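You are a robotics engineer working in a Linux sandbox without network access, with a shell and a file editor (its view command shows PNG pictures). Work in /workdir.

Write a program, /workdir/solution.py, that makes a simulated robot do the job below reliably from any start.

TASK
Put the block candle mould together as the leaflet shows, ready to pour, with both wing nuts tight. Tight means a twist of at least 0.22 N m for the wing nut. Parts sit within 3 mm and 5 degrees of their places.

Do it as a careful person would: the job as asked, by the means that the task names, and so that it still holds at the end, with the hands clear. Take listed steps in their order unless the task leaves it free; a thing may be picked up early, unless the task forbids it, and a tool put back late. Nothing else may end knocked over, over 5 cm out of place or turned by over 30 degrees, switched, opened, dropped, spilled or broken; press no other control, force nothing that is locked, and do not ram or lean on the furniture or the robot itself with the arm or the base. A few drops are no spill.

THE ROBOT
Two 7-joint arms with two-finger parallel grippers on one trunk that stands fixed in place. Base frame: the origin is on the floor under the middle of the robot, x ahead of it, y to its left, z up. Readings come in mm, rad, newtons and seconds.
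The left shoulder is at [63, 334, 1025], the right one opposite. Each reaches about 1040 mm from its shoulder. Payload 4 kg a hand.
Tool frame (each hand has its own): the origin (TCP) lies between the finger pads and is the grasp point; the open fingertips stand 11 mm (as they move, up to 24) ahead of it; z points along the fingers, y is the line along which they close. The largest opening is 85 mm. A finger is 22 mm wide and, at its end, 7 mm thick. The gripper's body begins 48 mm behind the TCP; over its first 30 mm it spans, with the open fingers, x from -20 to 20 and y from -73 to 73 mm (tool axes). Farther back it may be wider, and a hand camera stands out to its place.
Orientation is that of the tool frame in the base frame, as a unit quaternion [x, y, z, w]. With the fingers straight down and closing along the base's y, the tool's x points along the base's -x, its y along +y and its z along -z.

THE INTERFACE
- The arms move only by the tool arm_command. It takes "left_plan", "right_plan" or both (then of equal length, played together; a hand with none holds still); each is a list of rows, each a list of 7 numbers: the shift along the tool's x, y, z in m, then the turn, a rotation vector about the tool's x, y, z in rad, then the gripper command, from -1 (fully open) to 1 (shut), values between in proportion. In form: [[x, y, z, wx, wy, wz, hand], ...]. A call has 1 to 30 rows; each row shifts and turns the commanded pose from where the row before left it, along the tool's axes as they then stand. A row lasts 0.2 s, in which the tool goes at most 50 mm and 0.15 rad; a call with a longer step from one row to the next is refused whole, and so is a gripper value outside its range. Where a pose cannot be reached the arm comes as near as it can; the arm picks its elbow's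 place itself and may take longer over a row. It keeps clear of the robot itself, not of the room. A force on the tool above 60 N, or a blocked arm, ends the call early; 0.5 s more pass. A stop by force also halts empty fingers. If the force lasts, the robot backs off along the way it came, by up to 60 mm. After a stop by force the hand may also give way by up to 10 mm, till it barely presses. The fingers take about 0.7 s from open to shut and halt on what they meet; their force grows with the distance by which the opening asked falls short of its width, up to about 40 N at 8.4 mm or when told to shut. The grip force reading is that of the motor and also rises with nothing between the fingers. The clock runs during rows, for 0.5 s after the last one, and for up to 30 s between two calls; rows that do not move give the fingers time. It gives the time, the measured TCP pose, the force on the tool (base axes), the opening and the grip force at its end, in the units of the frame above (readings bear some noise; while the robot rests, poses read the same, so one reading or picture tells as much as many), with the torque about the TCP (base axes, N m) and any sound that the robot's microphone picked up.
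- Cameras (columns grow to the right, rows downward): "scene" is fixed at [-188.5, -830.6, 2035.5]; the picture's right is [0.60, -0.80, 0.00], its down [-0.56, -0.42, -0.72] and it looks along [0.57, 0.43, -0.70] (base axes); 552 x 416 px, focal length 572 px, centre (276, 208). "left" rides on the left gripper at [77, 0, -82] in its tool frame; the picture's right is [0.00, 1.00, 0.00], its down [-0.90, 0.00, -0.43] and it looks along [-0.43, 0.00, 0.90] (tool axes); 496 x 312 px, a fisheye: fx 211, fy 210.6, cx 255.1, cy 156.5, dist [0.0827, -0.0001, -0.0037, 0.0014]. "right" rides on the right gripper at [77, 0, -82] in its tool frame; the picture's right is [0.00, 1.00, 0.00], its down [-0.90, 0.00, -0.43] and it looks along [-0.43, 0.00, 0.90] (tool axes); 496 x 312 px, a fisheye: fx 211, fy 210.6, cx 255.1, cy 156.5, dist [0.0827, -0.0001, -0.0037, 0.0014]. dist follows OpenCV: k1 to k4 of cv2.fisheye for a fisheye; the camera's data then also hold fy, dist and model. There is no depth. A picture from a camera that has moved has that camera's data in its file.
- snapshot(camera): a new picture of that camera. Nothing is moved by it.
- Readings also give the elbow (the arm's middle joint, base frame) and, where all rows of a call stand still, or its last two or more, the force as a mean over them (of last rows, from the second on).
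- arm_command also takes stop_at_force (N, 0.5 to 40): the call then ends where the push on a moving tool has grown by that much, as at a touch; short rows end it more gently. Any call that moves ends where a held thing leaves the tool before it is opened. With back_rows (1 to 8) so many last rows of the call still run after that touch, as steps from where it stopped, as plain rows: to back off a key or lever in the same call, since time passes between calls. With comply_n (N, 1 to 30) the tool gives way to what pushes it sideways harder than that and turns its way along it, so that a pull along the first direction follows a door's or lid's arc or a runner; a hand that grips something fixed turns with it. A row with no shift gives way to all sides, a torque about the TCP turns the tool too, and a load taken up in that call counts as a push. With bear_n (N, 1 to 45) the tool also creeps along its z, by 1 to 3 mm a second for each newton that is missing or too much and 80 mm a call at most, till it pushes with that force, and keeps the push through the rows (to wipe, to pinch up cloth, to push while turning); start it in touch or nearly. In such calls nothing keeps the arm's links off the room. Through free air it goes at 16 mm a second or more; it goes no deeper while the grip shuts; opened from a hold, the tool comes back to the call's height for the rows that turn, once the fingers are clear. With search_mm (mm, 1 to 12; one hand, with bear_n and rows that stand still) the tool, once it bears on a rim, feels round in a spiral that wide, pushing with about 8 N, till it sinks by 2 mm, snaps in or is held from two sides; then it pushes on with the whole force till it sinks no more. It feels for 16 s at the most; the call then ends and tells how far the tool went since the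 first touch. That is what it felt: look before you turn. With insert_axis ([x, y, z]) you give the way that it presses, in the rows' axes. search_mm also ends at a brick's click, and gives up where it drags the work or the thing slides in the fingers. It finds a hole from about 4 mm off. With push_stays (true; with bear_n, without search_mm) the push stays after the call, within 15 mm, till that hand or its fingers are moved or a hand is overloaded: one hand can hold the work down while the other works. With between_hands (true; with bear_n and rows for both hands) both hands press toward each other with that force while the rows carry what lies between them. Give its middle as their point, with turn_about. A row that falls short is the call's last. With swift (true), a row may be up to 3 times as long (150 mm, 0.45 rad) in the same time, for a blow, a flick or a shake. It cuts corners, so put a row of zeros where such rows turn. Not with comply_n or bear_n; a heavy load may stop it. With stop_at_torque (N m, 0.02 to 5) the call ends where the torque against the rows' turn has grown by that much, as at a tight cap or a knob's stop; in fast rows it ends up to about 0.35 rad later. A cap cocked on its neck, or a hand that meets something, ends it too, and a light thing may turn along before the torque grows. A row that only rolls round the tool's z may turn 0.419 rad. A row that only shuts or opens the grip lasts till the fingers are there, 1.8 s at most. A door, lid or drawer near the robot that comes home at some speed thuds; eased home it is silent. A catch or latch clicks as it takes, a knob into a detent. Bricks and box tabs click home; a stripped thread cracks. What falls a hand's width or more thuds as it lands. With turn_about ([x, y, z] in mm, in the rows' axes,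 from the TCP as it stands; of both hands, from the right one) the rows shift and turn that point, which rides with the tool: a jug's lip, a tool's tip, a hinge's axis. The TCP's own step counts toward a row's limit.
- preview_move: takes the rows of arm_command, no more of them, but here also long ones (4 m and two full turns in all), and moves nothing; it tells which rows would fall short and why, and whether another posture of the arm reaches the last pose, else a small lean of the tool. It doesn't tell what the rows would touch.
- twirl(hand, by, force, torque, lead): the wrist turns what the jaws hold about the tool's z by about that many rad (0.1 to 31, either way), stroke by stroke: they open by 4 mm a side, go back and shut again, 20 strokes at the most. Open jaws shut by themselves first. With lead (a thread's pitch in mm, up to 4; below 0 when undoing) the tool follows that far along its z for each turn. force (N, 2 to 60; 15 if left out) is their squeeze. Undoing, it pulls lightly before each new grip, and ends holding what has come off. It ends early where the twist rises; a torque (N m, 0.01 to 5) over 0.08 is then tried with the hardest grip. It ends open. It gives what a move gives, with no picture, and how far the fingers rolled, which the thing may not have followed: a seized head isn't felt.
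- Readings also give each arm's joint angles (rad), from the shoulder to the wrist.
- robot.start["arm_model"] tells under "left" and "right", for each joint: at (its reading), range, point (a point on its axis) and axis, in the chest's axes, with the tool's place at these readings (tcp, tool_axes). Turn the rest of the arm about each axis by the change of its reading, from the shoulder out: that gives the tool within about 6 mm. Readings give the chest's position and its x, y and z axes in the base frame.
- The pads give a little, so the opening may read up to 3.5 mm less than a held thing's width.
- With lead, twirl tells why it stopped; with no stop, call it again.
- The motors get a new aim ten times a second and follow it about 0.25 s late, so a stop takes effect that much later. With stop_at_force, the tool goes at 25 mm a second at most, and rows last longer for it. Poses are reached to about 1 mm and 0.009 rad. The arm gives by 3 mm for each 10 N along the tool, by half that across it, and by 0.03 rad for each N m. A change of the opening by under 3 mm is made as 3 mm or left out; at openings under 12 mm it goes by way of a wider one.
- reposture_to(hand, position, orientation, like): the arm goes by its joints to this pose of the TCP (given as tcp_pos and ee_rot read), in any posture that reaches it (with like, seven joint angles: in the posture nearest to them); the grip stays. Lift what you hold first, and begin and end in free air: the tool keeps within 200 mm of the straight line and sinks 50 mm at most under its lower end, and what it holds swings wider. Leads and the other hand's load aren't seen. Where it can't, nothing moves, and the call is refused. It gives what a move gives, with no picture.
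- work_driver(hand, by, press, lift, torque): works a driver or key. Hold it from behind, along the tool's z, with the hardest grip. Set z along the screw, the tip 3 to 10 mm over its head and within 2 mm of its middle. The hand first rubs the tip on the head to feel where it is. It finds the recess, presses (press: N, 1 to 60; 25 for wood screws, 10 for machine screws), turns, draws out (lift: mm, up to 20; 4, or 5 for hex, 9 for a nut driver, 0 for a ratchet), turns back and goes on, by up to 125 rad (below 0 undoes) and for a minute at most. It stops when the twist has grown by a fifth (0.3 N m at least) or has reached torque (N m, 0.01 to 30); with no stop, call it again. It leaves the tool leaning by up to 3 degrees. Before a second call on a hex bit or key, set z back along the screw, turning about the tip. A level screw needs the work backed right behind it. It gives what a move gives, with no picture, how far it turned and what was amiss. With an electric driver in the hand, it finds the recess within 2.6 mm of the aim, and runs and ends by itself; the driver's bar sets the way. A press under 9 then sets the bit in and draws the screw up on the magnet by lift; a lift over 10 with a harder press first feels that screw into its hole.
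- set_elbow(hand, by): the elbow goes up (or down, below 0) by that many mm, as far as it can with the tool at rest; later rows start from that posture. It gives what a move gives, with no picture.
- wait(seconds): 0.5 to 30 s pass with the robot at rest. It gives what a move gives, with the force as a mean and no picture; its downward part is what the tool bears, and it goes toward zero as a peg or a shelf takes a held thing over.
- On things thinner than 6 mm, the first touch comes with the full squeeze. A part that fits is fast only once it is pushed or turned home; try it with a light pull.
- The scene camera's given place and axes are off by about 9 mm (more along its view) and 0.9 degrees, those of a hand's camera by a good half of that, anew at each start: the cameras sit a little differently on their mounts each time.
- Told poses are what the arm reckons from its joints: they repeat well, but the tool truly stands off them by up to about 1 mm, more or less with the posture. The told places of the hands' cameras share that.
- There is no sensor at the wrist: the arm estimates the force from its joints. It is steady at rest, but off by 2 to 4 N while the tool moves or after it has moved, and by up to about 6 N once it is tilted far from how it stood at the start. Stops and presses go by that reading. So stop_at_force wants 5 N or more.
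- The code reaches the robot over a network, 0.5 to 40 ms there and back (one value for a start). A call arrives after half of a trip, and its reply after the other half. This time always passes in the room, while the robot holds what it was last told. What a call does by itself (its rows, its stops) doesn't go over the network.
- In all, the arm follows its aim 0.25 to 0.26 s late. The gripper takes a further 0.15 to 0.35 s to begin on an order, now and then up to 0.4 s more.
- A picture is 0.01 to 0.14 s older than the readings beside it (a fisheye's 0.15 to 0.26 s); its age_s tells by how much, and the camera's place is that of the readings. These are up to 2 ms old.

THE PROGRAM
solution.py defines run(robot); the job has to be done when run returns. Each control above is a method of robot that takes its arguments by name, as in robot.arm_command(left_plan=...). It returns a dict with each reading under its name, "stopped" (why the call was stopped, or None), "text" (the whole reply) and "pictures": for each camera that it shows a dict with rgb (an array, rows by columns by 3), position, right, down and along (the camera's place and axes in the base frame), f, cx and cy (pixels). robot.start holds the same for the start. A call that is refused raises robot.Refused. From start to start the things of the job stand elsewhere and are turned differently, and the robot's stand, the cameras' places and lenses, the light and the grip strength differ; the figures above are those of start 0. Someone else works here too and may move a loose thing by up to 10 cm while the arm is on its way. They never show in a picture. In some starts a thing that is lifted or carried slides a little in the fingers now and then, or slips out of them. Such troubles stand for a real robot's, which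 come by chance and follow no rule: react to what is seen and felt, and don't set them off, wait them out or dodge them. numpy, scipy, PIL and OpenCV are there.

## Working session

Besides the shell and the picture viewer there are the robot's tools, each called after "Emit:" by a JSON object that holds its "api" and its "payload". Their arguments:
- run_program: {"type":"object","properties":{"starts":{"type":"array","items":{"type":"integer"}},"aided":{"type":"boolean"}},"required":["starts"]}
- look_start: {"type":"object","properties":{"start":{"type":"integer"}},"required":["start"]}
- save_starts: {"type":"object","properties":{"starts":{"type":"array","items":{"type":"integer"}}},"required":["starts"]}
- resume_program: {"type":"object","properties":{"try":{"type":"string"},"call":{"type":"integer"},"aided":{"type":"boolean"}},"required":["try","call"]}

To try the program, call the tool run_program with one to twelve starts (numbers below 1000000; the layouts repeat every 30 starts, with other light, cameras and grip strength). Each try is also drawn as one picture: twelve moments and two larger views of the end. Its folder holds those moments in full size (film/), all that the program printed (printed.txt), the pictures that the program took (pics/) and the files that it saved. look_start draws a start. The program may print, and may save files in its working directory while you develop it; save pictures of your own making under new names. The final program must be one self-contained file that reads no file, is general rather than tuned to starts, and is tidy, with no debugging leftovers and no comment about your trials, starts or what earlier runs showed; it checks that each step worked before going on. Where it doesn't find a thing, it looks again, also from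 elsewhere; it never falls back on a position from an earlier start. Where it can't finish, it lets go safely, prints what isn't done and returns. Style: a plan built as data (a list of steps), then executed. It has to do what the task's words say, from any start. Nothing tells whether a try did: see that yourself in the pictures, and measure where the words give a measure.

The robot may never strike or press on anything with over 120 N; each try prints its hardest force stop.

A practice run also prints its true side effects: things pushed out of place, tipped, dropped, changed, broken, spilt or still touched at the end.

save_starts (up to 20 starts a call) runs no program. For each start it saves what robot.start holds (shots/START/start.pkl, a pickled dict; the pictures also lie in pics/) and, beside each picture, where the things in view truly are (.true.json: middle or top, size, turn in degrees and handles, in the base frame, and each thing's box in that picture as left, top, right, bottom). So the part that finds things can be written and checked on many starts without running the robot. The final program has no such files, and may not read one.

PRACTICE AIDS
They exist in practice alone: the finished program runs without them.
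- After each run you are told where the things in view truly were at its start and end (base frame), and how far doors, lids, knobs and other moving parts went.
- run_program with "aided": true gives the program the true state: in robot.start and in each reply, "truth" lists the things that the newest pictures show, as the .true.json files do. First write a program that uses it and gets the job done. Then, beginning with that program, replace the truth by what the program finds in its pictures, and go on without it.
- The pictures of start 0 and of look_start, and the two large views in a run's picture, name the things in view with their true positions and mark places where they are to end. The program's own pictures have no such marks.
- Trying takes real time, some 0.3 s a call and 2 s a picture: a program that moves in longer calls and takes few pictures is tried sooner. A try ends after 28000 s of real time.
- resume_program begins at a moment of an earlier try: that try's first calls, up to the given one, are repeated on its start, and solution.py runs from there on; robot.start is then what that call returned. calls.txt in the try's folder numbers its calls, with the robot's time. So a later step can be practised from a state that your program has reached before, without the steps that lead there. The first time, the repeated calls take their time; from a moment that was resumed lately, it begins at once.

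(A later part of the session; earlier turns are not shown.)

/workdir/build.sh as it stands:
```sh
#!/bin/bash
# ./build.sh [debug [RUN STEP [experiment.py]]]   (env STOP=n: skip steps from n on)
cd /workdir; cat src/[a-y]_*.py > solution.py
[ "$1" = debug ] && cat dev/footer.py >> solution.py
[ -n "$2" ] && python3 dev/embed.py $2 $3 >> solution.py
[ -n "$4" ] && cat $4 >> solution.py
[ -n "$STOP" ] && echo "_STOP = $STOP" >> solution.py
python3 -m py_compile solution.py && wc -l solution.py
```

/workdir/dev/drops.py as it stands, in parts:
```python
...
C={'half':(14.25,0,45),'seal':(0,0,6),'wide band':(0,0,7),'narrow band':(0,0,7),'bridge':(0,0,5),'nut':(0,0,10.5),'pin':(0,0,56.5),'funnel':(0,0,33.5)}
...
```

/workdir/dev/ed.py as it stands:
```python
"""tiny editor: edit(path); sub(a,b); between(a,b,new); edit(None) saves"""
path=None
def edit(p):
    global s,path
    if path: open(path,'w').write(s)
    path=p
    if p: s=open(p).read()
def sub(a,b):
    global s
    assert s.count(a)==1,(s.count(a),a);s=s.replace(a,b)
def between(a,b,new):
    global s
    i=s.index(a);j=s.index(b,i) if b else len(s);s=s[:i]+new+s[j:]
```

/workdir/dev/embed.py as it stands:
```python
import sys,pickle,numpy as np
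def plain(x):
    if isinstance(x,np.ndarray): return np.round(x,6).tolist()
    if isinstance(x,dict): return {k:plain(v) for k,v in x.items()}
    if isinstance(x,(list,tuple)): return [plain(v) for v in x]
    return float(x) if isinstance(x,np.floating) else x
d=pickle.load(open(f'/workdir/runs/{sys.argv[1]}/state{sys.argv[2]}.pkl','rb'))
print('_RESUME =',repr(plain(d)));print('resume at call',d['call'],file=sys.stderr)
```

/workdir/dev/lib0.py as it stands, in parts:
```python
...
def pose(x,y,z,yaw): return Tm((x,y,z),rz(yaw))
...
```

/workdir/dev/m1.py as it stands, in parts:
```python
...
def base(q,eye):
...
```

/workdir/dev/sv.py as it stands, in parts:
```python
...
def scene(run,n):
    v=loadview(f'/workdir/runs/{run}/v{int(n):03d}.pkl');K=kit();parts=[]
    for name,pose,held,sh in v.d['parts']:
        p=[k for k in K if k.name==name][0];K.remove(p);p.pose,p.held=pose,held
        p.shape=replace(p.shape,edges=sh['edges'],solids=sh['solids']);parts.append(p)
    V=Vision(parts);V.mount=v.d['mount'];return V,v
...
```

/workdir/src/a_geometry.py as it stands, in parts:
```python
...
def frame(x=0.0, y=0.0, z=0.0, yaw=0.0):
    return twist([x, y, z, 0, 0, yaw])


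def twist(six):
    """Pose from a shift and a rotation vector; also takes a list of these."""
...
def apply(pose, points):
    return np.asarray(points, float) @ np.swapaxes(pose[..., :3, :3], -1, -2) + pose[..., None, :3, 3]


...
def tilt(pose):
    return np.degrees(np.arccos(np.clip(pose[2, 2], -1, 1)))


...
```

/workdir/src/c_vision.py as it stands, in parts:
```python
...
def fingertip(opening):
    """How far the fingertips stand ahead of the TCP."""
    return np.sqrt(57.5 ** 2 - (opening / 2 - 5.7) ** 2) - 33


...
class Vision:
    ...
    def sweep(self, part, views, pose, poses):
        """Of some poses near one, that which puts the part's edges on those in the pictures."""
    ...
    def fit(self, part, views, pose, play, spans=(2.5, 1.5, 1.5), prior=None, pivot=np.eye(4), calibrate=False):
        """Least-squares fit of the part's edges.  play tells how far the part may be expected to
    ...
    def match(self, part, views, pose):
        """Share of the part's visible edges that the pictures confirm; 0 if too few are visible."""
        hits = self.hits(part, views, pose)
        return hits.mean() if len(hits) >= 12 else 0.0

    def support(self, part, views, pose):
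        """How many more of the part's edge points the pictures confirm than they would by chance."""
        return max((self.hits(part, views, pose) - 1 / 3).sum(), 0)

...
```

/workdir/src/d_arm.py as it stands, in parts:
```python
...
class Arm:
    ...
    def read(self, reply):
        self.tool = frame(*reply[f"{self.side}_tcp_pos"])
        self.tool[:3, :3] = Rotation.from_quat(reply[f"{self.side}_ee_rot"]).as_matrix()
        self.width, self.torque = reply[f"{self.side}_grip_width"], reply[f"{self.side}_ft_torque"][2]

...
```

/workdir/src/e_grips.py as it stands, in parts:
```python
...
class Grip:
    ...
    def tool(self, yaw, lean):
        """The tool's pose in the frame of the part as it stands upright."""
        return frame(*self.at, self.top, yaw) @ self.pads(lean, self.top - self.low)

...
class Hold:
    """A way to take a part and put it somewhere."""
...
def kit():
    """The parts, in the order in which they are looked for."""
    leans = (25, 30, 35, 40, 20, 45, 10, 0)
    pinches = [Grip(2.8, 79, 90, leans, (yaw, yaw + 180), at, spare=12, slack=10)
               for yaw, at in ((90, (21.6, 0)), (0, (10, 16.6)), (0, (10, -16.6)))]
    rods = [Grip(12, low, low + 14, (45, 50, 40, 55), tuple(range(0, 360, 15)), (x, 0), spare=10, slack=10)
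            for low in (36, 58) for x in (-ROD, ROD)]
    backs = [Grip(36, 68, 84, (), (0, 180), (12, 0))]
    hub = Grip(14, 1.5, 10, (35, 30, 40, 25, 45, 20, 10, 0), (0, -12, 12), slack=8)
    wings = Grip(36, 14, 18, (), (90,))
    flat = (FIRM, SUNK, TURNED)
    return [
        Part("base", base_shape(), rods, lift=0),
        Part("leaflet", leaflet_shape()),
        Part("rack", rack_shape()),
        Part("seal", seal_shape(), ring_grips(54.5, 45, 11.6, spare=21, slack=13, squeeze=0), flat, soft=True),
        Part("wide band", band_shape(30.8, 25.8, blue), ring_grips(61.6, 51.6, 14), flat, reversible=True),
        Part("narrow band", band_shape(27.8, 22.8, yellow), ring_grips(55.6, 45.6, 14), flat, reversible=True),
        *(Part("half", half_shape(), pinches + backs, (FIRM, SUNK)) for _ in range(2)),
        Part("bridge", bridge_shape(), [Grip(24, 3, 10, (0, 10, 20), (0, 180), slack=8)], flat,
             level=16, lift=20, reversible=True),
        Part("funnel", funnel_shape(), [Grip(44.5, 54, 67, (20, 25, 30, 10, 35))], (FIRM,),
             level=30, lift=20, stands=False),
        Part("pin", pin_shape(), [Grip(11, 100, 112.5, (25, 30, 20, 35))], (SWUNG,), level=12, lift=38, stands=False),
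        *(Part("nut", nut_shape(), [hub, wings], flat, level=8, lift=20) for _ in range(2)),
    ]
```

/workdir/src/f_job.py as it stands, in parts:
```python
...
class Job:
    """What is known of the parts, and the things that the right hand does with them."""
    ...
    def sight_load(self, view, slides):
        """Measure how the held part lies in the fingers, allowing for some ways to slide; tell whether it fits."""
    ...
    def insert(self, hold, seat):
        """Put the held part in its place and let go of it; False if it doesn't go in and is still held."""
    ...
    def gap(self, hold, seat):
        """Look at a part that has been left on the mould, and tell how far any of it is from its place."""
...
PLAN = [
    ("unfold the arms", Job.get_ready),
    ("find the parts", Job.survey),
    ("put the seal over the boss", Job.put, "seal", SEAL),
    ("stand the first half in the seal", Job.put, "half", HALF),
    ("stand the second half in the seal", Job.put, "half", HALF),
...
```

```bash
cd /workdir && cat > dev/t23.py <<'E'
"""sight_load and gap of the present source on the views of an earlier run"""
import sys,time,re;sys.path.insert(0,'/workdir/dev')
from drops import *
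K={p.name:p for p in kit()};E={}
class A: pass
def job(V,v):
    j=Job.__new__(Job);j.vision=V;j.base=V.parts[0];j.arm=A();j.arm.width=v.d['w'];j.arm.tool=v.tool;return j
def true(v,name,c):
    T=[t for t in v.truth if name.split()[0] in t['name'] and 'yaw' in t]
    return min(T,key=lambda t:np.linalg.norm(t['centre']-c)) if T else None
SEAT={s[2]:s[3] for s in PLAN if len(s)>2}
for f in sorted(glob.glob(f'runs/{sys.argv[1]}_*/log.txt'))[int(sys.argv[2])::2]:
    run=f.split('/')[1];L=open(f).read()
    for m in re.finditer(r'>aim (\D+?) w.*?\n\s*view (\d+)',L):
        name,n=m[1],int(m[2]);pose=None
        for k in (0,1):
            V,v=scene(run,n+k);p=[p for p in V.parts if p.held]
            if not p: break
            p=p[0]
            if name!='seal': p.shape=K[name].shape
            if pose is not None: p.pose=pose
            ok=job(V,v).sight_load(v,p.slides[:1] if k else p.slides);pose=p.pose
            w=v.tool@p.pose;c=apply(w,[C[name]])[0];t=true(v,name,c)
            if t: E.setdefault((name,k),[]).append((*(c-t['centre']),tilt(w)-t['tilt'],ok))
            if name=='pin': print(run,n+k,ok,c-t['centre'],'tilt %.1f true %d'%(tilt(w),t['tilt']),'m%.2f'%V.match(p,[v],p.pose))
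    for m in re.finditer(r'>gap (\D+?) w.*?\n\s*view (\d+).*\n\s*view (\d+)',L):
        name=m[1]
        if name!='seal': continue
        V,v=scene(run,m[2]);v2=scene(run,m[3])[1];p=[p for p in V.parts if p.name==name][0];p.shape=K[name].shape;j=job(V,v)
        j.rise=lambda:0;j.arm.grip=lambda o:0;j.side_views=lambda q:[v,v2]
        g=j.gap(Hold(p,None,0,None,np.linalg.inv(j.base.pose)@p.pose),SEAT[name]);t=true(v,name,p.pose[:3,3])
        print(run,m[2],name,'gap %.1f'%g,'z %.1f tilt %.1f'%(p.pose[2,3],tilt(p.pose)),t['foot_top_z'],t['tilt'])
for k,e in E.items(): e=np.array(e,float);print(k,len(e),'mean',e.mean(0),'max',abs(e).max(0))
E
(python3 dev/t23.py 029 0 > /tmp/a.txt 2>&1 & python3 dev/t23.py 029 1 > /tmp/b.txt 2>&1; wait); cat /tmp/a.txt /tmp/b.txt
```

```text
029_start13 101 True [-0.2  -0.67 -0.25] tilt 0.9 true 1 m0.88
029_start13 102 True [-0.88 -0.76 -0.62] tilt 0.9 true 1 m0.83
029_start13 103 True [-0.08 -0.01  0.38] tilt 0.5 true 1 m0.87
029_start13 104 True [-1.03 -0.37 -0.63] tilt 0.5 true 1 m0.83
029_start13 15 seal gap 15.3 z 930.7 tilt 0.7 [930.0, 942.0] 0
029_start13 17 seal gap 2.6 z 917.6 tilt 1.7 [916.0, 928.0] 0
029_start22 19 seal gap 12.0 z 926.4 tilt 2.6 [930.0, 942.0] 0
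029_start22 21 seal gap 1.4 z 916.9 tilt 0.7 [916.0, 928.0] 0
029_start27 76 True [-0.69  1.06 -0.06] tilt 0.4 true 1 m0.86
029_start27 77 True [0.14 0.19 0.1 ] tilt 0.9 true 1 m0.82
029_start27 78 True [-0.58  0.5   0.18] tilt 0.5 true 1 m0.92
029_start27 79 True [-0.77  0.46  0.56] tilt 0.1 true 1 m0.81
029_start27 15 seal gap 15.3 z 930.2 tilt 1.6 [929.0, 943.0] 2
029_start27 17 seal gap 2.1 z 916.9 tilt 1.9 [916.0, 928.0] 0
029_start29 27 seal gap 11.8 z 926.1 tilt 2.6 [930.0, 942.0] 0
029_start29 29 seal gap 0.8 z 915.8 tilt 1.1 [916.0, 928.0] 0
029_start8 72 True [-0.77  0.6   1.01] tilt 0.5 true 1 m0.87
029_start8 73 True [-0.99  1.24  1.49] tilt 0.4 true 1 m0.95
029_start8 15 seal gap 16.2 z 931.3 tilt 1.2 [929.0, 943.0] 1
029_start8 17 seal gap 2.0 z 917.6 tilt 0.5 [916.0, 928.0] 0
('seal', 0) 5 mean [-0.13  0.21  0.15  1.76  1.  ] max [1.34 1.14 1.95 7.49 1.  ]
('seal', 1) 5 mean [ 0.02  0.37  0.53 -1.42  1.  ] max [1.78 1.34 2.56 6.63 1.  ]
('half', 0) 6 mean [-0.14  0.45 -0.42  0.16  1.  ] max [0.59 1.22 3.39 0.43 1.  ]
('half', 1) 6 mean [-0.08  0.07 -0.34  0.05  1.  ] max [0.65 1.1  4.08 0.76 1.  ]
('wide band', 0) 3 mean [-0.35  0.45  0.78  0.17  1.  ] max [0.52 1.3  1.18 0.35 1.  ]
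('wide band', 1) 3 mean [-0.54 -0.11  1.32 -0.81  1.  ] max [0.73 1.13 1.47 2.96 1.  ]
('narrow band', 0) 3 mean [-0.56 -0.02  0.17  0.17  1.  ] max [1.03 1.06 0.47 0.27 1.  ]
('narrow band', 1) 3 mean [-0.26  0.22  0.2   0.25  1.  ] max [0.79 0.49 0.96 0.42 1.  ]
('bridge', 0) 3 mean [-0.38  0.2   0.98  0.15  1.  ] max [1.13 1.24 1.38 0.26 1.  ]
('bridge', 1) 3 mean [-0.04  0.34  0.86  0.17  1.  ] max [1.16 1.54 1.11 0.26 1.  ]
('nut', 0) 7 mean [-0.43  0.35  0.07 -0.33  1.  ] max [0.79 1.15 0.81 0.89 1.  ]
('nut', 1) 7 mean [-0.69  0.48  0.5  -0.18  1.  ] max [1.43 1.38 1.4  0.86 1.  ]
('pin', 0) 5 mean [-0.47  0.3   0.25 -0.44  1.  ] max [0.77 1.06 1.01 0.6  1.  ]
('pin', 1) 5 mean [-0.71  0.15  0.18 -0.42  1.  ] max [1.03 1.24 1.49 0.86 1.  ]
('funnel', 0) 3 mean [-1.03  0.8   1.44  0.    1.  ] max [1.57 1.05 2.71 0.59 1.  ]
('funnel', 1) 3 mean [-0.86  0.55  1.33 -0.36  1.  ] max [1.98 0.68 2.64 0.77 1.  ]
029_start2 122 True [-0.63 -0.56 -0.68] tilt 0.5 true 1 m0.79
029_start2 123 True [-0.86 -0.85 -0.64] tilt 0.9 true 1 m0.82
029_start2 19 seal gap 14.4 z 930.1 tilt 0.5 [930.0, 942.0] 0
029_start2 21 seal gap 1.7 z 917.3 tilt 0.5 [916.0, 928.0] 0
029_start23 81 True [ 0.3  -0.61 -0.09] tilt 0.5 true 1 m0.77
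029_start23 82 True [-0.52 -0.92 -0.59] tilt 0.2 true 1 m0.78
029_start23 83 True [-0.47 -0.79 -0.39] tilt 0.5 true 1 m0.76
029_start23 84 True [ 0.14 -1.09  0.2 ] tilt 0.2 true 1 m0.77
029_start23 20 seal gap 13.8 z 928.7 tilt 1.4 [929.0, 943.0] 3
029_start23 22 seal gap 1.3 z 917.0 tilt 0.4 [916.0, 928.0] 0
029_start28 82 True [-0.18  0.33 -0.45] tilt 0.3 true 0 m0.91
029_start28 83 True [-0.35  0.48 -0.1 ] tilt 0.6 true 1 m0.90
029_start28 15 seal gap 14.6 z 930.2 tilt 0.5 [930.0, 942.0] 0
029_start28 17 seal gap 2.5 z 917.5 tilt 1.4 [916.0, 928.0] 0
029_start5 123 True [-0.59  0.25 -0.52] tilt 1.4 true 2 m0.88
029_start5 124 True [-1.46  0.51 -0.03] tilt 1.4 true 2 m0.89
029_start5 125 True [-0.24  0.66 -0.14] tilt 1.1 true 1 m0.86
029_start5 126 True [-0.56  0.51  0.42] tilt 1.2 true 1 m0.89
029_start5 127 True [-1.22 -0.31  0.48] tilt 2.7 true 2 m0.90
029_start5 128 True [-5.74 -0.11  1.22] tilt 7.3 true 2 m0.73
029_start5 39 seal gap 14.3 z 929.5 tilt 1.1 [929.0, 943.0] 1
029_start5 41 seal gap 1.9 z 917.2 tilt 0.8 [916.0, 928.0] 0
029_start9 72 True [0.22 0.13 0.09] tilt 0.7 true 1 m0.91
029_start9 73 True [ 0.19  0.23 -0.56] tilt 0.7 true 1 m0.89
029_start9 74 True [ 0.46 -0.52 -0.33] tilt 0.2 true 1 m0.91
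029_start9 75 True [-0.12  0.1  -0.15] tilt 0.1 true 1 m0.94
029_start9 15 seal gap 13.4 z 928.5 tilt 1.4 [930.0, 942.0] 0
029_start9 17 seal gap 1.6 z 916.8 tilt 1.5 [916.0, 928.0] 0
('seal', 0) 5 mean [-0.22 -0.3   0.2   0.2   1.  ] max [1.08 0.6  2.79 0.32 1.  ]
('seal', 1) 5 mean [-0.2  -0.16  0.23  0.15  1.  ] max [1.26 1.01 2.46 0.53 1.  ]
('half', 0) 11 mean [ 0.25 -0.12 -0.36  0.03  1.  ] max [1.13 1.07 2.46 1.34 1.  ]
('half', 1) 11 mean [ 0.22 -0.01  0.36 -0.33  1.  ] max [1.13 1.17 4.68 1.47 1.  ]
('wide band', 0) 6 mean [ 0.11  0.05  1.05 -0.26  1.  ] max [0.99 0.61 1.92 2.78 1.  ]
('wide band', 1) 6 mean [ 0.13 -0.21  1.4  -0.28  1.  ] max [1.11 1.04 2.68 2.79 1.  ]
('narrow band', 0) 6 mean [-0.01 -0.15  0.66  0.16  1.  ] max [1.43 1.13 1.08 0.45 1.  ]
('narrow band', 1) 6 mean [ 0.09 -0.09  0.55  0.23  1.  ] max [1.01 0.7  1.12 0.35 1.  ]
('bridge', 0) 5 mean [-0.32 -0.52  0.13  0.25  1.  ] max [0.92 1.09 0.46 0.37 1.  ]
('bridge', 1) 5 mean [-0.13 -0.59  0.65  0.27  1.  ] max [0.45 1.29 1.25 0.37 1.  ]
('nut', 0) 12 mean [-0.07  0.06  1.53 -0.09  1.  ] max [1.03 0.83 4.39 1.69 1.  ]
('nut', 1) 12 mean [-0.3   0.02  1.98 -0.31  1.  ] max [1.31 1.09 4.29 1.85 1.  ]
('pin', 0) 9 mean [-0.26 -0.16 -0.22 -0.22  1.  ] max [1.22 0.79 0.68 0.75 1.  ]
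('pin', 1) 9 mean [-1.03 -0.13 -0.03  0.18  1.  ] max [5.74 1.09 1.22 5.31 1.  ]
('funnel', 0) 3 mean [-1.16 -0.35  0.72  0.25  1.  ] max [1.77 0.77 0.96 0.37 1.  ]
('funnel', 1) 3 mean [-0.56 -0.49  0.96 -0.1   1.  ] max [1.23 1.5  1.5  0.55 1.  ]
```

```bash
cd /workdir && cat > /tmp/x.py <<'E'
import sys,time,re;sys.path.insert(0,'/workdir/dev')
from drops import *
K={p.name:p for p in kit()};E={}
ims=[]
for f in sorted(glob.glob(f'runs/02[459]_*/log.txt'))[int(sys.argv[1])::2]:
    run=f.split('/')[1];L=open(f).read()
    for m in re.finditer(r'>aim (seal) w.*?\n\s*view (\d+)',L):
        name,n=m[1],int(m[2])
        V,v=scene(run,n);p=[p for p in V.parts if p.held][0]
        sc=np.ptp(p.shape.solids.reshape(-1,3),axis=0)/np.ptp(K['seal'].shape.solids.reshape(-1,3),axis=0);sc[2]=1
        p.shape=replace(K['seal'].shape,edges=K['seal'].shape.edges*np.r_[sc,1,1,1],solids=K['seal'].shape.solids*sc)
        pads,down=frame(z=fingertip(v.d['w'])-8),-v.tool[2,:3]*(1,0,1);o=[]
        t=[t for t in v.truth if 'seal' in t['name']][0]
        for slide in p.slides:
            moves=twist([(*s*down,r,q,0) for s,r,q in product(slide.sinkings,slide.rolls,slide.pitches)])
            pose=V.sweep(p,[v],p.pose,pads@moves@np.linalg.inv(pads)@p.pose)
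            pose=V.fit(p,[v],pose,slide.play,pivot=np.linalg.inv(p.pose)@pads);w=v.tool@pose
            o.append('%.0f t%.1f z%.1f'%(slide.credit*V.support(p,[v],pose),tilt(w),(apply(w,[C[name]])[0]-t['centre'])[2]))
        print(run,n,'lean %.0f'%(180-tilt(v.tool)),t['tilt'],' | '.join(o))
E
(python3 /tmp/x.py 0 > /tmp/a.txt 2>&1 & python3 /tmp/x.py 1 > /tmp/b.txt 2>&1; wait); cat /tmp/a.txt /tmp/b.txt
```

```text
024_start0 13 lean 35 0 118 t0.1 z-1.4 | 116 t0.5 z-1.9 | 109 t3.9 z-1.5
024_start2 13 lean 40 0 77 t0.0 z-0.4 | 76 t0.4 z-1.7 | 72 t0.6 z1.9
024_start4 13 lean 40 0 112 t0.3 z0.4 | 97 t0.6 z-0.1 | 86 t2.1 z0.9
025_start1 13 lean 40 0 104 t0.0 z-0.6 | 89 t0.0 z-0.8 | 94 t0.5 z1.5
025_start14 13 lean 1 0 93 t0.4 z-0.1 | 84 t0.7 z-0.4 | 73 t1.1 z-0.8
025_start2 13 lean 40 0 90 t0.5 z-0.1 | 106 t0.5 z2.1 | 85 t2.7 z2.0
025_start5 37 lean 40 1 132 t0.5 z-1.4 | 120 t0.5 z-1.0 | 94 t3.0 z0.1
025_start8 13 lean 40 0 132 t0.0 z1.4 | 62 t0.1 z1.6 | 100 t1.2 z1.5
029_start13 13 lean 40 0 117 t0.0 z1.9 | 108 t0.0 z2.0 | 87 t0.2 z2.0
029_start22 17 lean 40 0 98 t0.4 z0.5 | 87 t0.4 z0.6 | 70 t1.4 z0.6
029_start27 13 lean 40 0 136 t0.4 z-0.9 | 107 t0.3 z-1.3 | 87 t1.4 z-1.3
029_start29 25 lean 0 0 17 t0.4 z3.8 | 78 t0.7 z-1.1 | 59 t1.5 z-1.4
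029_start8 13 lean 40 0 137 t0.1 z1.3 | 118 t0.1 z1.4 | 105 t3.4 z1.2
024_start13 13 lean 40 0 110 t0.2 z-0.6 | 104 t0.2 z-1.2 | 89 t0.4 z-0.9
024_start22 23 lean 40 0 59 t0.2 z1.2 | 58 t0.4 z1.8 | 65 t9.8 z0.6
024_start7 13 lean 40 0 88 t0.2 z0.0 | 78 t0.1 z0.1 | 79 t1.0 z0.4
025_start10 13 lean 40 0 106 t0.1 z0.9 | 70 t0.1 z3.9 | 83 t2.8 z0.8
025_start18 13 lean 0 0 93 t0.1 z1.5 | 102 t0.2 z1.8 | 81 t0.9 z1.0
025_start3 13 lean 40 0 143 t0.2 z0.9 | 124 t0.2 z1.4 | 104 t0.3 z1.2
025_start6 18 lean 40 0 64 t0.2 z-1.8 | 44 t0.5 z-2.5 | 86 t2.4 z1.6
025_start9 13 lean 40 0 90 t0.2 z0.8 | 73 t0.3 z-0.8 | 67 t2.3 z-0.7
029_start2 16 lean 40 0 104 t0.1 z2.6 | 104 t0.2 z3.5 | 90 t1.6 z3.5
029_start23 18 lean 0 0 90 t0.1 z0.3 | 83 t0.1 z0.1 | 68 t0.3 z0.0
029_start28 13 lean 50 0 73 t0.2 z-0.6 | 118 t0.3 z2.1 | 92 t1.1 z1.4
029_start5 37 lean 40 0 102 t0.2 z-1.5 | 111 t0.3 z1.2 | 99 t0.8 z1.8
029_start9 13 lean 40 0 93 t0.2 z-0.6 | 106 t0.4 z1.8 | 89 t0.5 z1.6
```

```bash
cd /workdir && PYTHONPATH=dev python3 - <<'E'
from ed import *
edit('src/e_grips.py')
sub("""spare=21, slack=13, squeeze=0), flat, soft=True),""","""spare=21, slack=13, squeeze=0), flat[:2], soft=True),""")
edit(None)
E
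./build.sh debug && python3 -c "
import solution"
```

```text
1718 solution.py
```

Emit:
{"api": "run_program", "payload": {"starts": [5,9,13,22,29,11,12,15,16,17,19,20], "aided": true}}

```text
start 5: the program ran to its end; ended at 1103 s after 714 calls; force stops 0; side effects: none; picture: runs/030_start5/film.png
truly, at the start (base frame, mm): mould base middle [660.0, -236.0, 967.0], turned -83.0 degrees; mould seal middle [615.0, -81.0, 906.0], turned -90.0 degrees; mould half middle [635.0, 72.0, 945.0], turned -81.0 degrees; mould half middle [667.0, 129.0, 945.0], turned 116.0 degrees; wide clamp band middle [540.0, -43.0, 907.0], turned -83.0 degrees; narrow clamp band middle [532.0, 91.0, 907.0], turned -84.0 degrees; mould bridge middle [649.0, -453.0, 921.0], turned -92.0 degrees; wick pin middle [790.0, -407.0, 968.0], turned -92.0 degrees; filling funnel middle [787.0, -497.0, 963.0], turned -92.0 degrees; wing nut middle [715.0, -410.0, 918.0], turned -100.0 degrees; wing nut middle [712.0, -500.0, 918.0], turned -84.0 degrees; fittings rack middle [719.0, -455.0, 922.0], turned -92.0 degrees; leaflet middle [832.0, 82.0, 1033.0], turned -90.0 degrees
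truly, at the end (base frame, mm): mould base middle [659.0, -236.0, 967.0], turned -83.0 degrees; mould seal middle [660.0, -236.0, 922.0], turned -83.0 degrees; mould half middle [661.0, -251.0, 965.0], turned -84.0 degrees; mould half middle [658.0, -222.0, 965.0], turned 96.0 degrees; wide clamp band middle [659.0, -237.0, 955.0], turned -84.0 degrees; narrow clamp band middle [659.0, -236.0, 989.0], turned -84.0 degrees; mould bridge middle [659.0, -237.0, 1015.0], turned -83.0 degrees; wick pin middle [659.0, -237.0, 980.0], turned -88.0 degrees; filling funnel middle [660.0, -251.0, 1040.0], turned -84.0 degrees; wing nut middle [652.0, -179.0, 1031.0], turned 174.0 degrees; wing nut middle [666.0, -294.0, 1031.0], turned -25.0 degrees; fittings rack middle [719.0, -455.0, 922.0], turned -92.0 degrees
truly, parts that move: top black chest drawer slides from 0 (shut) to 353 (open) mm: 0 at the start, 0 to 0 on the way, 0 at the end; second black chest drawer slides from 0 (shut) to 353 (open) mm: 0 at the start, 0 to 0 on the way, 0 at the end
The mould is ready to pour.

start 9: the program ran to its end; ended at 365 s after 235 calls; force stops 0; side effects: none; picture: runs/030_start9/film.png
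truly, at the start (base frame, mm): mould base middle [644.0, -229.0, 967.0], turned -89.0 degrees; mould seal middle [658.0, -45.0, 906.0], turned -78.0 degrees; mould half middle [665.0, 67.0, 945.0], turned -92.0 degrees; mould half middle [584.0, 155.0, 945.0], turned 79.0 degrees; wide clamp band middle [559.0, -61.0, 907.0], turned -116.0 degrees; narrow clamp band middle [539.0, 45.0, 907.0], turned -94.0 degrees; mould bridge middle [587.0, -489.0, 921.0], turned -95.0 degrees; wick pin middle [730.0, -451.0, 968.0], turned -95.0 degrees; filling funnel middle [723.0, -540.0, 963.0], turned -95.0 degrees; wing nut middle [656.0, -449.0, 918.0], turned -103.0 degrees; wing nut middle [648.0, -539.0, 918.0], turned -87.0 degrees; fittings rack middle [657.0, -494.0, 922.0], turned -95.0 degrees
truly, at the end (base frame, mm): mould base middle [644.0, -229.0, 967.0], turned -89.0 degrees; mould seal middle [644.0, -229.0, 922.0], turned -89.0 degrees; mould half middle [664.0, 67.0, 945.0], turned -92.0 degrees; mould half middle [584.0, 155.0, 945.0], turned 79.0 degrees; wide clamp band middle [559.0, -61.0, 907.0], turned -116.0 degrees; narrow clamp band middle [539.0, 45.0, 907.0], turned -94.0 degrees; mould bridge middle [587.0, -489.0, 921.0], turned -95.0 degrees; wick pin middle [730.0, -451.0, 968.0], turned -95.0 degrees; filling funnel middle [723.0, -540.0, 963.0], turned -95.0 degrees; wing nut middle [656.0, -449.0, 918.0], turned -103.0 degrees; wing nut middle [648.0, -539.0, 918.0], turned -87.0 degrees; fittings rack middle [657.0, -494.0, 922.0], turned -95.0 degrees
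truly, parts that move: top black chest drawer slides from 0 (shut) to 353 (open) mm: 0 at the start, 0 to 0 on the way, 0 at the end; second black chest drawer slides from 0 (shut) to 353 (open) mm: 0 at the start, 0 to 0 on the way, 0 at the end
Stopped, as the half can't be found. Not done: stand the first half in the seal; stand the second half in the seal; slide the wide band on; slide the narrow band on; have the studs within reach; lay the bridge on the studs; screw the first wing nut tight; screw the second wing nut tight; push the wick pin in; set the funnel in

start 13: the program ran to its end; ended at 1175 s after 758 calls; force stops 0; side effects: none; picture: runs/030_start13/film.png
truly, at the start (base frame, mm): mould base middle [706.0, -231.0, 967.0], turned -103.0 degrees; mould seal middle [575.0, -146.0, 906.0], turned -108.0 degrees; mould half middle [636.0, 38.0, 945.0], turned -83.0 degrees; mould half middle [651.0, 164.0, 945.0], turned 116.0 degrees; wide clamp band middle [536.0, -47.0, 907.0], turned -92.0 degrees; narrow clamp band middle [564.0, 59.0, 907.0], turned -100.0 degrees; mould bridge middle [569.0, -481.0, 921.0], turned -84.0 degrees; wick pin middle [703.0, -418.0, 968.0], turned -84.0 degrees; filling funnel middle [712.0, -507.0, 963.0], turned -84.0 degrees; wing nut middle [629.0, -430.0, 918.0], turned -92.0 degrees; wing nut middle [638.0, -520.0, 918.0], turned -76.0 degrees; fittings rack middle [638.0, -474.0, 922.0], turned -84.0 degrees; leaflet middle [821.0, 97.0, 1033.0], turned -92.0 degrees
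truly, at the end (base frame, mm): mould base middle [678.0, -232.0, 967.0], turned -85.0 degrees; mould seal middle [678.0, -232.0, 922.0], turned -86.0 degrees; mould half middle [679.0, -246.0, 965.0], turned -85.0 degrees; mould half middle [677.0, -217.0, 965.0], turned 95.0 degrees; wide clamp band middle [678.0, -232.0, 955.0], turned -85.0 degrees; narrow clamp band middle [678.0, -231.0, 989.0], turned -85.0 degrees; mould bridge middle [678.0, -231.0, 1015.0], turned -85.0 degrees; wick pin middle [679.0, -232.0, 980.0], turned -78.0 degrees; filling funnel middle [679.0, -245.0, 1040.0], turned -51.0 degrees; wing nut middle [674.0, -174.0, 1031.0], turned -17.0 degrees; wing nut middle [683.0, -290.0, 1031.0], turned -29.0 degrees; fittings rack middle [638.0, -474.0, 922.0], turned -84.0 degrees
truly, parts that move: top black chest drawer slides from 0 (shut) to 353 (open) mm: 0 at the start, 0 to 0 on the way, 0 at the end; second black chest drawer slides from 0 (shut) to 353 (open) mm: 0 at the start, 0 to 0 on the way, 0 at the end
The mould is ready to pour.

start 22: the program ran to its end; ended at 1206 s after 772 calls; force stops 0; side effects: none; picture: runs/030_start22/film.png
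truly, at the start (base frame, mm): mould base middle [627.0, -212.0, 967.0], turned -104.0 degrees; mould seal middle [766.0, -177.0, 906.0], turned -91.0 degrees; mould half middle [642.0, 21.0, 945.0], turned -110.0 degrees; mould half middle [658.0, 101.0, 945.0], turned 90.0 degrees; wide clamp band middle [561.0, -52.0, 907.0], turned -81.0 degrees; narrow clamp band middle [569.0, 143.0, 907.0], turned -65.0 degrees; mould bridge middle [575.0, -460.0, 921.0], turned -97.0 degrees; wick pin middle [720.0, -428.0, 968.0], turned -97.0 degrees; filling funnel middle [709.0, -516.0, 963.0], turned -97.0 degrees; wing nut middle [645.0, -423.0, 918.0], turned -105.0 degrees; wing nut middle [634.0, -512.0, 918.0], turned -89.0 degrees; leaflet middle [819.0, 102.0, 1033.0], turned -90.0 degrees
truly, at the end (base frame, mm): mould base middle [627.0, -212.0, 967.0], turned -103.0 degrees; mould seal middle [627.0, -212.0, 922.0], turned 77.0 degrees; mould half middle [623.0, -225.0, 965.0], turned -104.0 degrees; mould half middle [630.0, -198.0, 965.0], turned 77.0 degrees; wide clamp band middle [626.0, -212.0, 955.0], turned -103.0 degrees; narrow clamp band middle [626.0, -212.0, 989.0], turned -104.0 degrees; mould bridge middle [627.0, -212.0, 1015.0], turned -104.0 degrees; wick pin middle [627.0, -211.0, 980.0], turned -81.0 degrees; filling funnel middle [625.0, -224.0, 1040.0], turned -50.0 degrees; wing nut middle [640.0, -156.0, 1031.0], turned -23.0 degrees; wing nut middle [613.0, -269.0, 1031.0], turned -15.0 degrees; fittings rack middle [645.0, -468.0, 922.0], turned -97.0 degrees
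truly, parts that move: top black chest drawer slides from 0 (shut) to 353 (open) mm: 0 at the start, 0 to 0 on the way, 0 at the end; second black chest drawer slides from 0 (shut) to 353 (open) mm: 0 at the start, 0 to 0 on the way, 0 at the end
The mould is ready to pour.

start 29: the program ran to its end; ended at 553 s after 375 calls; force stops 0; side effects: none; picture: runs/030_start29/film.png
truly, at the start (base frame, mm): mould base middle [634.0, -221.0, 967.0], turned -107.0 degrees; mould seal middle [657.0, -30.0, 906.0], turned -109.0 degrees; mould half middle [632.0, 63.0, 945.0], turned -100.0 degrees; mould half middle [673.0, 157.0, 945.0], turned 117.0 degrees; wide clamp band middle [565.0, -31.0, 907.0], turned -85.0 degrees; narrow clamp band middle [542.0, 88.0, 907.0], turned -76.0 degrees; mould bridge middle [623.0, -493.0, 921.0], turned -70.0 degrees; wick pin middle [738.0, -399.0, 968.0], turned -70.0 degrees; filling funnel middle [768.0, -483.0, 963.0], turned -70.0 degrees; wing nut middle [669.0, -429.0, 918.0], turned -78.0 degrees; wing nut middle [699.0, -513.0, 918.0], turned -62.0 degrees; leaflet middle [824.0, 90.0, 1033.0], turned -90.0 degrees; fittings rack middle [689.0, -469.0, 922.0], turned -70.0 degrees
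truly, at the end (base frame, mm): mould base middle [634.0, -221.0, 967.0], turned -107.0 degrees; mould seal middle [634.0, -221.0, 922.0], turned -107.0 degrees; mould half middle [547.0, -269.0, 923.0], turned -18.0 degrees; mould half middle [638.0, -208.0, 965.0], turned 73.0 degrees; wide clamp band middle [565.0, -31.0, 907.0], turned -85.0 degrees; narrow clamp band middle [542.0, 88.0, 907.0], turned -76.0 degrees; mould bridge middle [623.0, -493.0, 921.0], turned -70.0 degrees; wick pin middle [738.0, -399.0, 968.0], turned -70.0 degrees; filling funnel middle [768.0, -483.0, 963.0], turned -70.0 degrees; wing nut middle [669.0, -429.0, 918.0], turned -78.0 degrees; wing nut middle [699.0, -513.0, 918.0], turned -62.0 degrees; fittings rack middle [689.0, -469.0, 922.0], turned -70.0 degrees
truly, parts that move: top black chest drawer slides from 0 (shut) to 353 (open) mm: 0 at the start, 0 to 0 on the way, 0 at the end; second black chest drawer slides from 0 (shut) to 353 (open) mm: 0 at the start, 0 to 0 on the way, 0 at the end
Stopped, as the half can't be found. Not done: stand the second half in the seal; slide the wide band on; slide the narrow band on; have the studs within reach; lay the bridge on the studs; screw the first wing nut tight; screw the second wing nut tight; push the wick pin in; set the funnel in

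start 11: the program ran to its end; ended at 488 s after 343 calls; force stops 0; side effects: none; picture: runs/030_start11/film.png
truly, at the start (base frame, mm): mould base middle [657.0, -229.0, 967.0], turned -84.0 degrees; mould seal middle [639.0, -51.0, 906.0], turned -120.0 degrees; mould half middle [669.0, 45.0, 945.0], turned -73.0 degrees; mould half middle [571.0, 156.0, 945.0], turned 108.0 degrees; wide clamp band middle [544.0, -78.0, 907.0], turned -106.0 degrees; narrow clamp band middle [554.0, 45.0, 907.0], turned -120.0 degrees; mould bridge middle [587.0, -454.0, 921.0], turned -90.0 degrees; wick pin middle [726.0, -404.0, 968.0], turned -90.0 degrees; filling funnel middle [727.0, -493.0, 963.0], turned -90.0 degrees; wing nut middle [651.0, -409.0, 918.0], turned -98.0 degrees; wing nut middle [652.0, -499.0, 918.0], turned -82.0 degrees
truly, at the end (base frame, mm): mould base middle [657.0, -229.0, 967.0], turned -84.0 degrees; mould seal middle [657.0, -230.0, 922.0], turned -84.0 degrees; mould half middle [658.0, -243.0, 965.0], turned -84.0 degrees; mould half middle [655.0, -215.0, 965.0], turned 96.0 degrees; wide clamp band middle [656.0, -229.0, 955.0], turned -84.0 degrees; narrow clamp band middle [656.0, -229.0, 989.0], turned -83.0 degrees; mould bridge middle [589.0, -454.0, 921.0], turned -97.0 degrees; wick pin middle [726.0, -404.0, 968.0], turned -90.0 degrees; filling funnel middle [727.0, -493.0, 963.0], turned -90.0 degrees; wing nut middle [651.0, -409.0, 918.0], turned -98.0 degrees; wing nut middle [652.0, -499.0, 918.0], turned -82.0 degrees; fittings rack middle [657.0, -454.0, 922.0], turned -90.0 degrees
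truly, parts that move: top black chest drawer slides from 0 (shut) to 353 (open) mm: 0 at the start, 0 to 0 on the way, 0 at the end; second black chest drawer slides from 0 (shut) to 353 (open) mm: 0 at the start, 0 to 0 on the way, 0 at the end
Stopped, as there is no room to take the bridge. Not done: lay the bridge on the studs; screw the first wing nut tight; screw the second wing nut tight; push the wick pin in; set the funnel in

start 12: the program ran to its end; ended at 625 s after 475 calls; force stops 0; side effects: none; picture: runs/030_start12/film.png
truly, at the start (base frame, mm): mould base middle [626.0, -197.0, 967.0], turned -91.0 degrees; mould seal middle [622.0, -34.0, 906.0], turned -93.0 degrees; mould half middle [661.0, 80.0, 945.0], turned -80.0 degrees; mould half middle [655.0, 169.0, 945.0], turned 87.0 degrees; wide clamp band middle [550.0, -54.0, 907.0], turned -90.0 degrees; narrow clamp band middle [590.0, 116.0, 907.0], turned -91.0 degrees; mould bridge middle [602.0, -442.0, 921.0], turned -92.0 degrees; wick pin middle [744.0, -398.0, 968.0], turned -92.0 degrees; filling funnel middle [740.0, -488.0, 963.0], turned -92.0 degrees; wing nut middle [669.0, -400.0, 918.0], turned -100.0 degrees; wing nut middle [665.0, -490.0, 918.0], turned -84.0 degrees; leaflet middle [804.0, 73.0, 1033.0], turned -89.0 degrees
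truly, at the end (base frame, mm): mould base middle [626.0, -197.0, 967.0], turned -91.0 degrees; mould seal middle [625.0, -196.0, 922.0], turned -90.0 degrees; mould half middle [660.0, 79.0, 945.0], turned -81.0 degrees; mould half middle [655.0, 169.0, 945.0], turned 87.0 degrees; wide clamp band middle [550.0, -54.0, 907.0], turned -90.0 degrees; narrow clamp band middle [590.0, 116.0, 907.0], turned -91.0 degrees; mould bridge middle [602.0, -442.0, 921.0], turned -92.0 degrees; wick pin middle [744.0, -398.0, 968.0], turned -92.0 degrees; filling funnel middle [740.0, -488.0, 963.0], turned -92.0 degrees; wing nut middle [669.0, -400.0, 918.0], turned -100.0 degrees; wing nut middle [665.0, -490.0, 918.0], turned -84.0 degrees; fittings rack middle [672.0, -445.0, 922.0], turned -92.0 degrees
truly, parts that move: top black chest drawer slides from 0 (shut) to 353 (open) mm: 0 at the start, 0 to 0 on the way, 0 at the end; second black chest drawer slides from 0 (shut) to 353 (open) mm: 0 at the start, 0 to 0 on the way, 0 at the end
Stopped, as the half can't be found. Not done: stand the first half in the seal; stand the second half in the seal; slide the wide band on; slide the narrow band on; have the studs within reach; lay the bridge on the studs; screw the first wing nut tight; screw the second wing nut tight; push the wick pin in; set the funnel in

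start 15: the program ran to its end; ended at 1055 s after 673 calls; force stops 0; side effects: none; picture: runs/030_start15/film.png
truly, at the start (base frame, mm): mould base middle [623.0, -233.0, 967.0], turned -93.0 degrees; mould seal middle [650.0, -57.0, 906.0], turned -93.0 degrees; mould half middle [643.0, 39.0, 945.0], turned -73.0 degrees; mould half middle [647.0, 113.0, 945.0], turned 120.0 degrees; wide clamp band middle [556.0, -67.0, 907.0], turned -95.0 degrees; narrow clamp band middle [552.0, 126.0, 907.0], turned -74.0 degrees; mould bridge middle [571.0, -486.0, 921.0], turned -73.0 degrees; wick pin middle [691.0, -398.0, 968.0], turned -73.0 degrees; filling funnel middle [717.0, -484.0, 963.0], turned -73.0 degrees; wing nut middle [621.0, -424.0, 918.0], turned -81.0 degrees; wing nut middle [646.0, -510.0, 918.0], turned -65.0 degrees; leaflet middle [806.0, 22.0, 1033.0], turned -87.0 degrees; fittings rack middle [638.0, -466.0, 922.0], turned -73.0 degrees
truly, at the end (base frame, mm): mould base middle [623.0, -233.0, 967.0], turned -93.0 degrees; mould seal middle [624.0, -233.0, 922.0], turned -93.0 degrees; mould half middle [623.0, -247.0, 965.0], turned -92.0 degrees; mould half middle [624.0, -218.0, 965.0], turned 88.0 degrees; wide clamp band middle [623.0, -232.0, 955.0], turned -92.0 degrees; narrow clamp band middle [624.0, -232.0, 989.0], turned -93.0 degrees; mould bridge middle [623.0, -234.0, 1015.0], turned -92.0 degrees; wick pin middle [623.0, -233.0, 980.0], turned -79.0 degrees; filling funnel middle [622.0, -248.0, 1040.0], turned -76.0 degrees; wing nut middle [626.0, -175.0, 1031.0], turned 159.0 degrees; wing nut middle [621.0, -291.0, 1031.0], turned -32.0 degrees; fittings rack middle [638.0, -467.0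, 922.0], turned -73.0 degrees
truly, parts that move: top black chest drawer slides from 0 (shut) to 353 (open) mm: 0 at the start, 0 to 0 on the way, 0 at the end; second black chest drawer slides from 0 (shut) to 353 (open) mm: 0 at the start, 0 to 0 on the way, 0 at the end
The mould is ready to pour.

start 16: the program ran to its end; ended at 1075 s after 723 calls; force stops 0; side effects: none; picture: runs/030_start16/film.png
truly, at the start (base frame, mm): mould base middle [616.0, -218.0, 967.0], turned -102.0 degrees; mould seal middle [647.0, -58.0, 906.0], turned -87.0 degrees; mould half middle [634.0, 43.0, 945.0], turned -88.0 degrees; mould half middle [636.0, 135.0, 945.0], turned 120.0 degrees; wide clamp band middle [540.0, -42.0, 907.0], turned -88.0 degrees; narrow clamp band middle [554.0, 41.0, 907.0], turned -71.0 degrees; mould bridge middle [559.0, -471.0, 921.0], turned -95.0 degrees; wick pin middle [703.0, -434.0, 968.0], turned -95.0 degrees; filling funnel middle [696.0, -523.0, 963.0], turned -95.0 degrees; wing nut middle [628.0, -432.0, 918.0], turned -103.0 degrees; wing nut middle [620.0, -521.0, 918.0], turned -87.0 degrees; fittings rack middle [629.0, -477.0, 922.0], turned -95.0 degrees; leaflet middle [806.0, -8.0, 1033.0], turned -89.0 degrees
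truly, at the end (base frame, mm): mould base middle [616.0, -218.0, 967.0], turned -102.0 degrees; mould seal middle [616.0, -219.0, 922.0], turned -102.0 degrees; mould half middle [613.0, -232.0, 965.0], turned -102.0 degrees; mould half middle [618.0, -205.0, 965.0], turned 78.0 degrees; wide clamp band middle [615.0, -218.0, 955.0], turned -102.0 degrees; narrow clamp band middle [615.0, -218.0, 989.0], turned -102.0 degrees; mould bridge middle [616.0, -219.0, 1015.0], turned -102.0 degrees; wick pin middle [616.0, -218.0, 980.0], turned -80.0 degrees; filling funnel middle [613.0, -232.0, 1040.0], turned -42.0 degrees; wing nut middle [604.0, -275.0, 1031.0], turned -46.0 degrees; wing nut middle [627.0, -162.0, 1031.0], turned -14.0 degrees; fittings rack middle [629.0, -477.0, 922.0], turned -95.0 degrees
truly, parts that move: top black chest drawer slides from 0 (shut) to 353 (open) mm: 0 at the start, 0 to 0 on the way, 0 at the end; second black chest drawer slides from 0 (shut) to 353 (open) mm: 0 at the start, 0 to 0 on the way, 0 at the end
The mould is ready to pour.

start 17: the program ran to its end; ended at 1020 s after 664 calls; force stops 0; side effects: mould funnel is still touched; picture: runs/030_start17/film.png
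truly, at the start (base frame, mm): mould base middle [612.0, -222.0, 967.0], turned -99.0 degrees; mould seal middle [650.0, -78.0, 906.0], turned -92.0 degrees; mould half middle [650.0, 43.0, 945.0], turned -78.0 degrees; mould half middle [624.0, 98.0, 945.0], turned 88.0 degrees; wide clamp band middle [549.0, -50.0, 907.0], turned -118.0 degrees; narrow clamp band middle [569.0, 38.0, 907.0], turned -95.0 degrees; mould bridge middle [583.0, -446.0, 921.0], turned -98.0 degrees; wick pin middle [728.0, -416.0, 968.0], turned -98.0 degrees; filling funnel middle [716.0, -505.0, 963.0], turned -98.0 degrees; wing nut middle [653.0, -410.0, 918.0], turned -106.0 degrees; wing nut middle [641.0, -500.0, 918.0], turned -90.0 degrees
truly, at the end (base frame, mm): mould base middle [612.0, -222.0, 967.0], turned -99.0 degrees; mould seal middle [612.0, -221.0, 922.0], turned -99.0 degrees; mould half middle [610.0, -236.0, 965.0], turned -99.0 degrees; mould half middle [614.0, -208.0, 965.0], turned 81.0 degrees; wide clamp band middle [612.0, -222.0, 955.0], turned -99.0 degrees; narrow clamp band middle [612.0, -222.0, 989.0], turned -99.0 degrees; mould bridge middle [613.0, -222.0, 1015.0], turned -99.0 degrees; wick pin middle [612.0, -221.0, 980.0], turned -77.0 degrees; filling funnel middle [717.0, -504.0, 1048.0], turned -98.0 degrees; wing nut middle [603.0, -279.0, 1031.0], turned 170.0 degrees; wing nut middle [621.0, -164.0, 1031.0], turned 3.0 degrees; fittings rack middle [652.0, -456.0, 922.0], turned -98.0 degrees; block candle middle [860.0, -550.0, 944.0], turned -76.0 degrees; block candle middle [860.0, -625.0, 944.0], turned -106.0 degrees
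truly, parts that move: top black chest drawer slides from 0 (shut) to 353 (open) mm: 0 at the start, 0 to 0 on the way, 0 at the end; second black chest drawer slides from 0 (shut) to 353 (open) mm: 0 at the start, 0 to 0 on the way, 0 at the end
Stopped, as it found no way there; nothing moved. Not done: set the funnel in
The hand is not clear, as it found no way there; nothing moved.

start 19: the program ran to its end; ended at 1172 s after 793 calls; force stops 0; side effects: none; picture: runs/030_start19/film.png
truly, at the start (base frame, mm): mould base middle [635.0, -208.0, 967.0], turned -94.0 degrees; mould seal middle [655.0, -18.0, 906.0], turned -80.0 degrees; mould half middle [625.0, 79.0, 945.0], turned -81.0 degrees; mould half middle [591.0, 160.0, 945.0], turned 124.0 degrees; wide clamp band middle [553.0, -51.0, 907.0], turned -100.0 degrees; narrow clamp band middle [549.0, 62.0, 907.0], turned -105.0 degrees; mould bridge middle [610.0, -450.0, 921.0], turned -82.0 degrees; wick pin middle [741.0, -381.0, 968.0], turned -82.0 degrees; filling funnel middle [754.0, -469.0, 963.0], turned -82.0 degrees; wing nut middle [668.0, -396.0, 918.0], turned -90.0 degrees; wing nut middle [681.0, -485.0, 918.0], turned -74.0 degrees; leaflet middle [821.0, 75.0, 1033.0], turned -86.0 degrees
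truly, at the end (base frame, mm): mould base middle [636.0, -207.0, 967.0], turned -95.0 degrees; mould seal middle [636.0, -208.0, 922.0], turned -95.0 degrees; mould half middle [635.0, -222.0, 965.0], turned -95.0 degrees; mould half middle [637.0, -193.0, 965.0], turned 85.0 degrees; wide clamp band middle [636.0, -208.0, 955.0], turned -94.0 degrees; narrow clamp band middle [636.0, -208.0, 989.0], turned -95.0 degrees; mould bridge middle [635.0, -208.0, 1015.0], turned -95.0 degrees; wick pin middle [718.0, -186.0, 904.0], turned 163.0 degrees; filling funnel middle [754.0, -469.0, 963.0], turned -82.0 degrees; wing nut middle [631.0, -265.0, 1031.0], turned 155.0 degrees; wing nut middle [641.0, -149.0, 1031.0], turned -7.0 degrees; fittings rack middle [679.0, -440.0, 922.0], turned -82.0 degrees
truly, parts that move: top black chest drawer slides from 0 (shut) to 353 (open) mm: 0 at the start, 0 to 0 on the way, 0 at the end; second black chest drawer slides from 0 (shut) to 353 (open) mm: 0 at the start, 0 to 0 on the way, 0 at the end
Stopped, as there is no room to take the pin. Not done: push the wick pin in; set the funnel in

start 20: the program ran to its end; ended at 1052 s after 672 calls; force stops 0; side effects: none; picture: runs/030_start20/film.png
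truly, at the start (base frame, mm): mould base middle [622.0, -227.0, 967.0], turned -77.0 degrees; mould seal middle [677.0, -28.0, 906.0], turned -86.0 degrees; mould half middle [671.0, 50.0, 945.0], turned -110.0 degrees; mould half middle [639.0, 150.0, 945.0], turned 68.0 degrees; wide clamp band middle [560.0, -18.0, 907.0], turned -100.0 degrees; narrow clamp band middle [536.0, 126.0, 907.0], turned -76.0 degrees; mould bridge middle [570.0, -477.0, 921.0], turned -101.0 degrees; wick pin middle [717.0, -456.0, 968.0], turned -101.0 degrees; filling funnel middle [700.0, -544.0, 963.0], turned -101.0 degrees; wing nut middle [643.0, -445.0, 918.0], turned -109.0 degrees; wing nut middle [625.0, -534.0, 918.0], turned -93.0 degrees; leaflet middle [825.0, 84.0, 1033.0], turned -88.0 degrees; fittings rack middle [639.0, -491.0, 922.0], turned -101.0 degrees
truly, at the end (base frame, mm): mould base middle [622.0, -227.0, 967.0], turned -77.0 degrees; mould seal middle [622.0, -226.0, 922.0], turned -77.0 degrees; mould half middle [625.0, -240.0, 965.0], turned -77.0 degrees; mould half middle [619.0, -212.0, 965.0], turned 102.0 degrees; wide clamp band middle [621.0, -227.0, 955.0], turned -77.0 degrees; narrow clamp band middle [622.0, -227.0, 989.0], turned -78.0 degrees; mould bridge middle [622.0, -227.0, 1015.0], turned -77.0 degrees; wick pin middle [622.0, -227.0, 980.0], turned -88.0 degrees; filling funnel middle [625.0, -240.0, 1040.0], turned -59.0 degrees; wing nut middle [635.0, -283.0, 1031.0], turned 160.0 degrees; wing nut middle [609.0, -170.0, 1031.0], turned -29.0 degrees; fittings rack middle [639.0, -491.0, 922.0], turned -101.0 degrees
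truly, parts that move: top black chest drawer slides from 0 (shut) to 353 (open) mm: 0 at the start, 0 to 0 on the way, 0 at the end; second black chest drawer slides from 0 (shut) to 353 (open) mm: 0 at the start, 0 to 0 on the way, 0 at the end
The mould is ready to pour.
```

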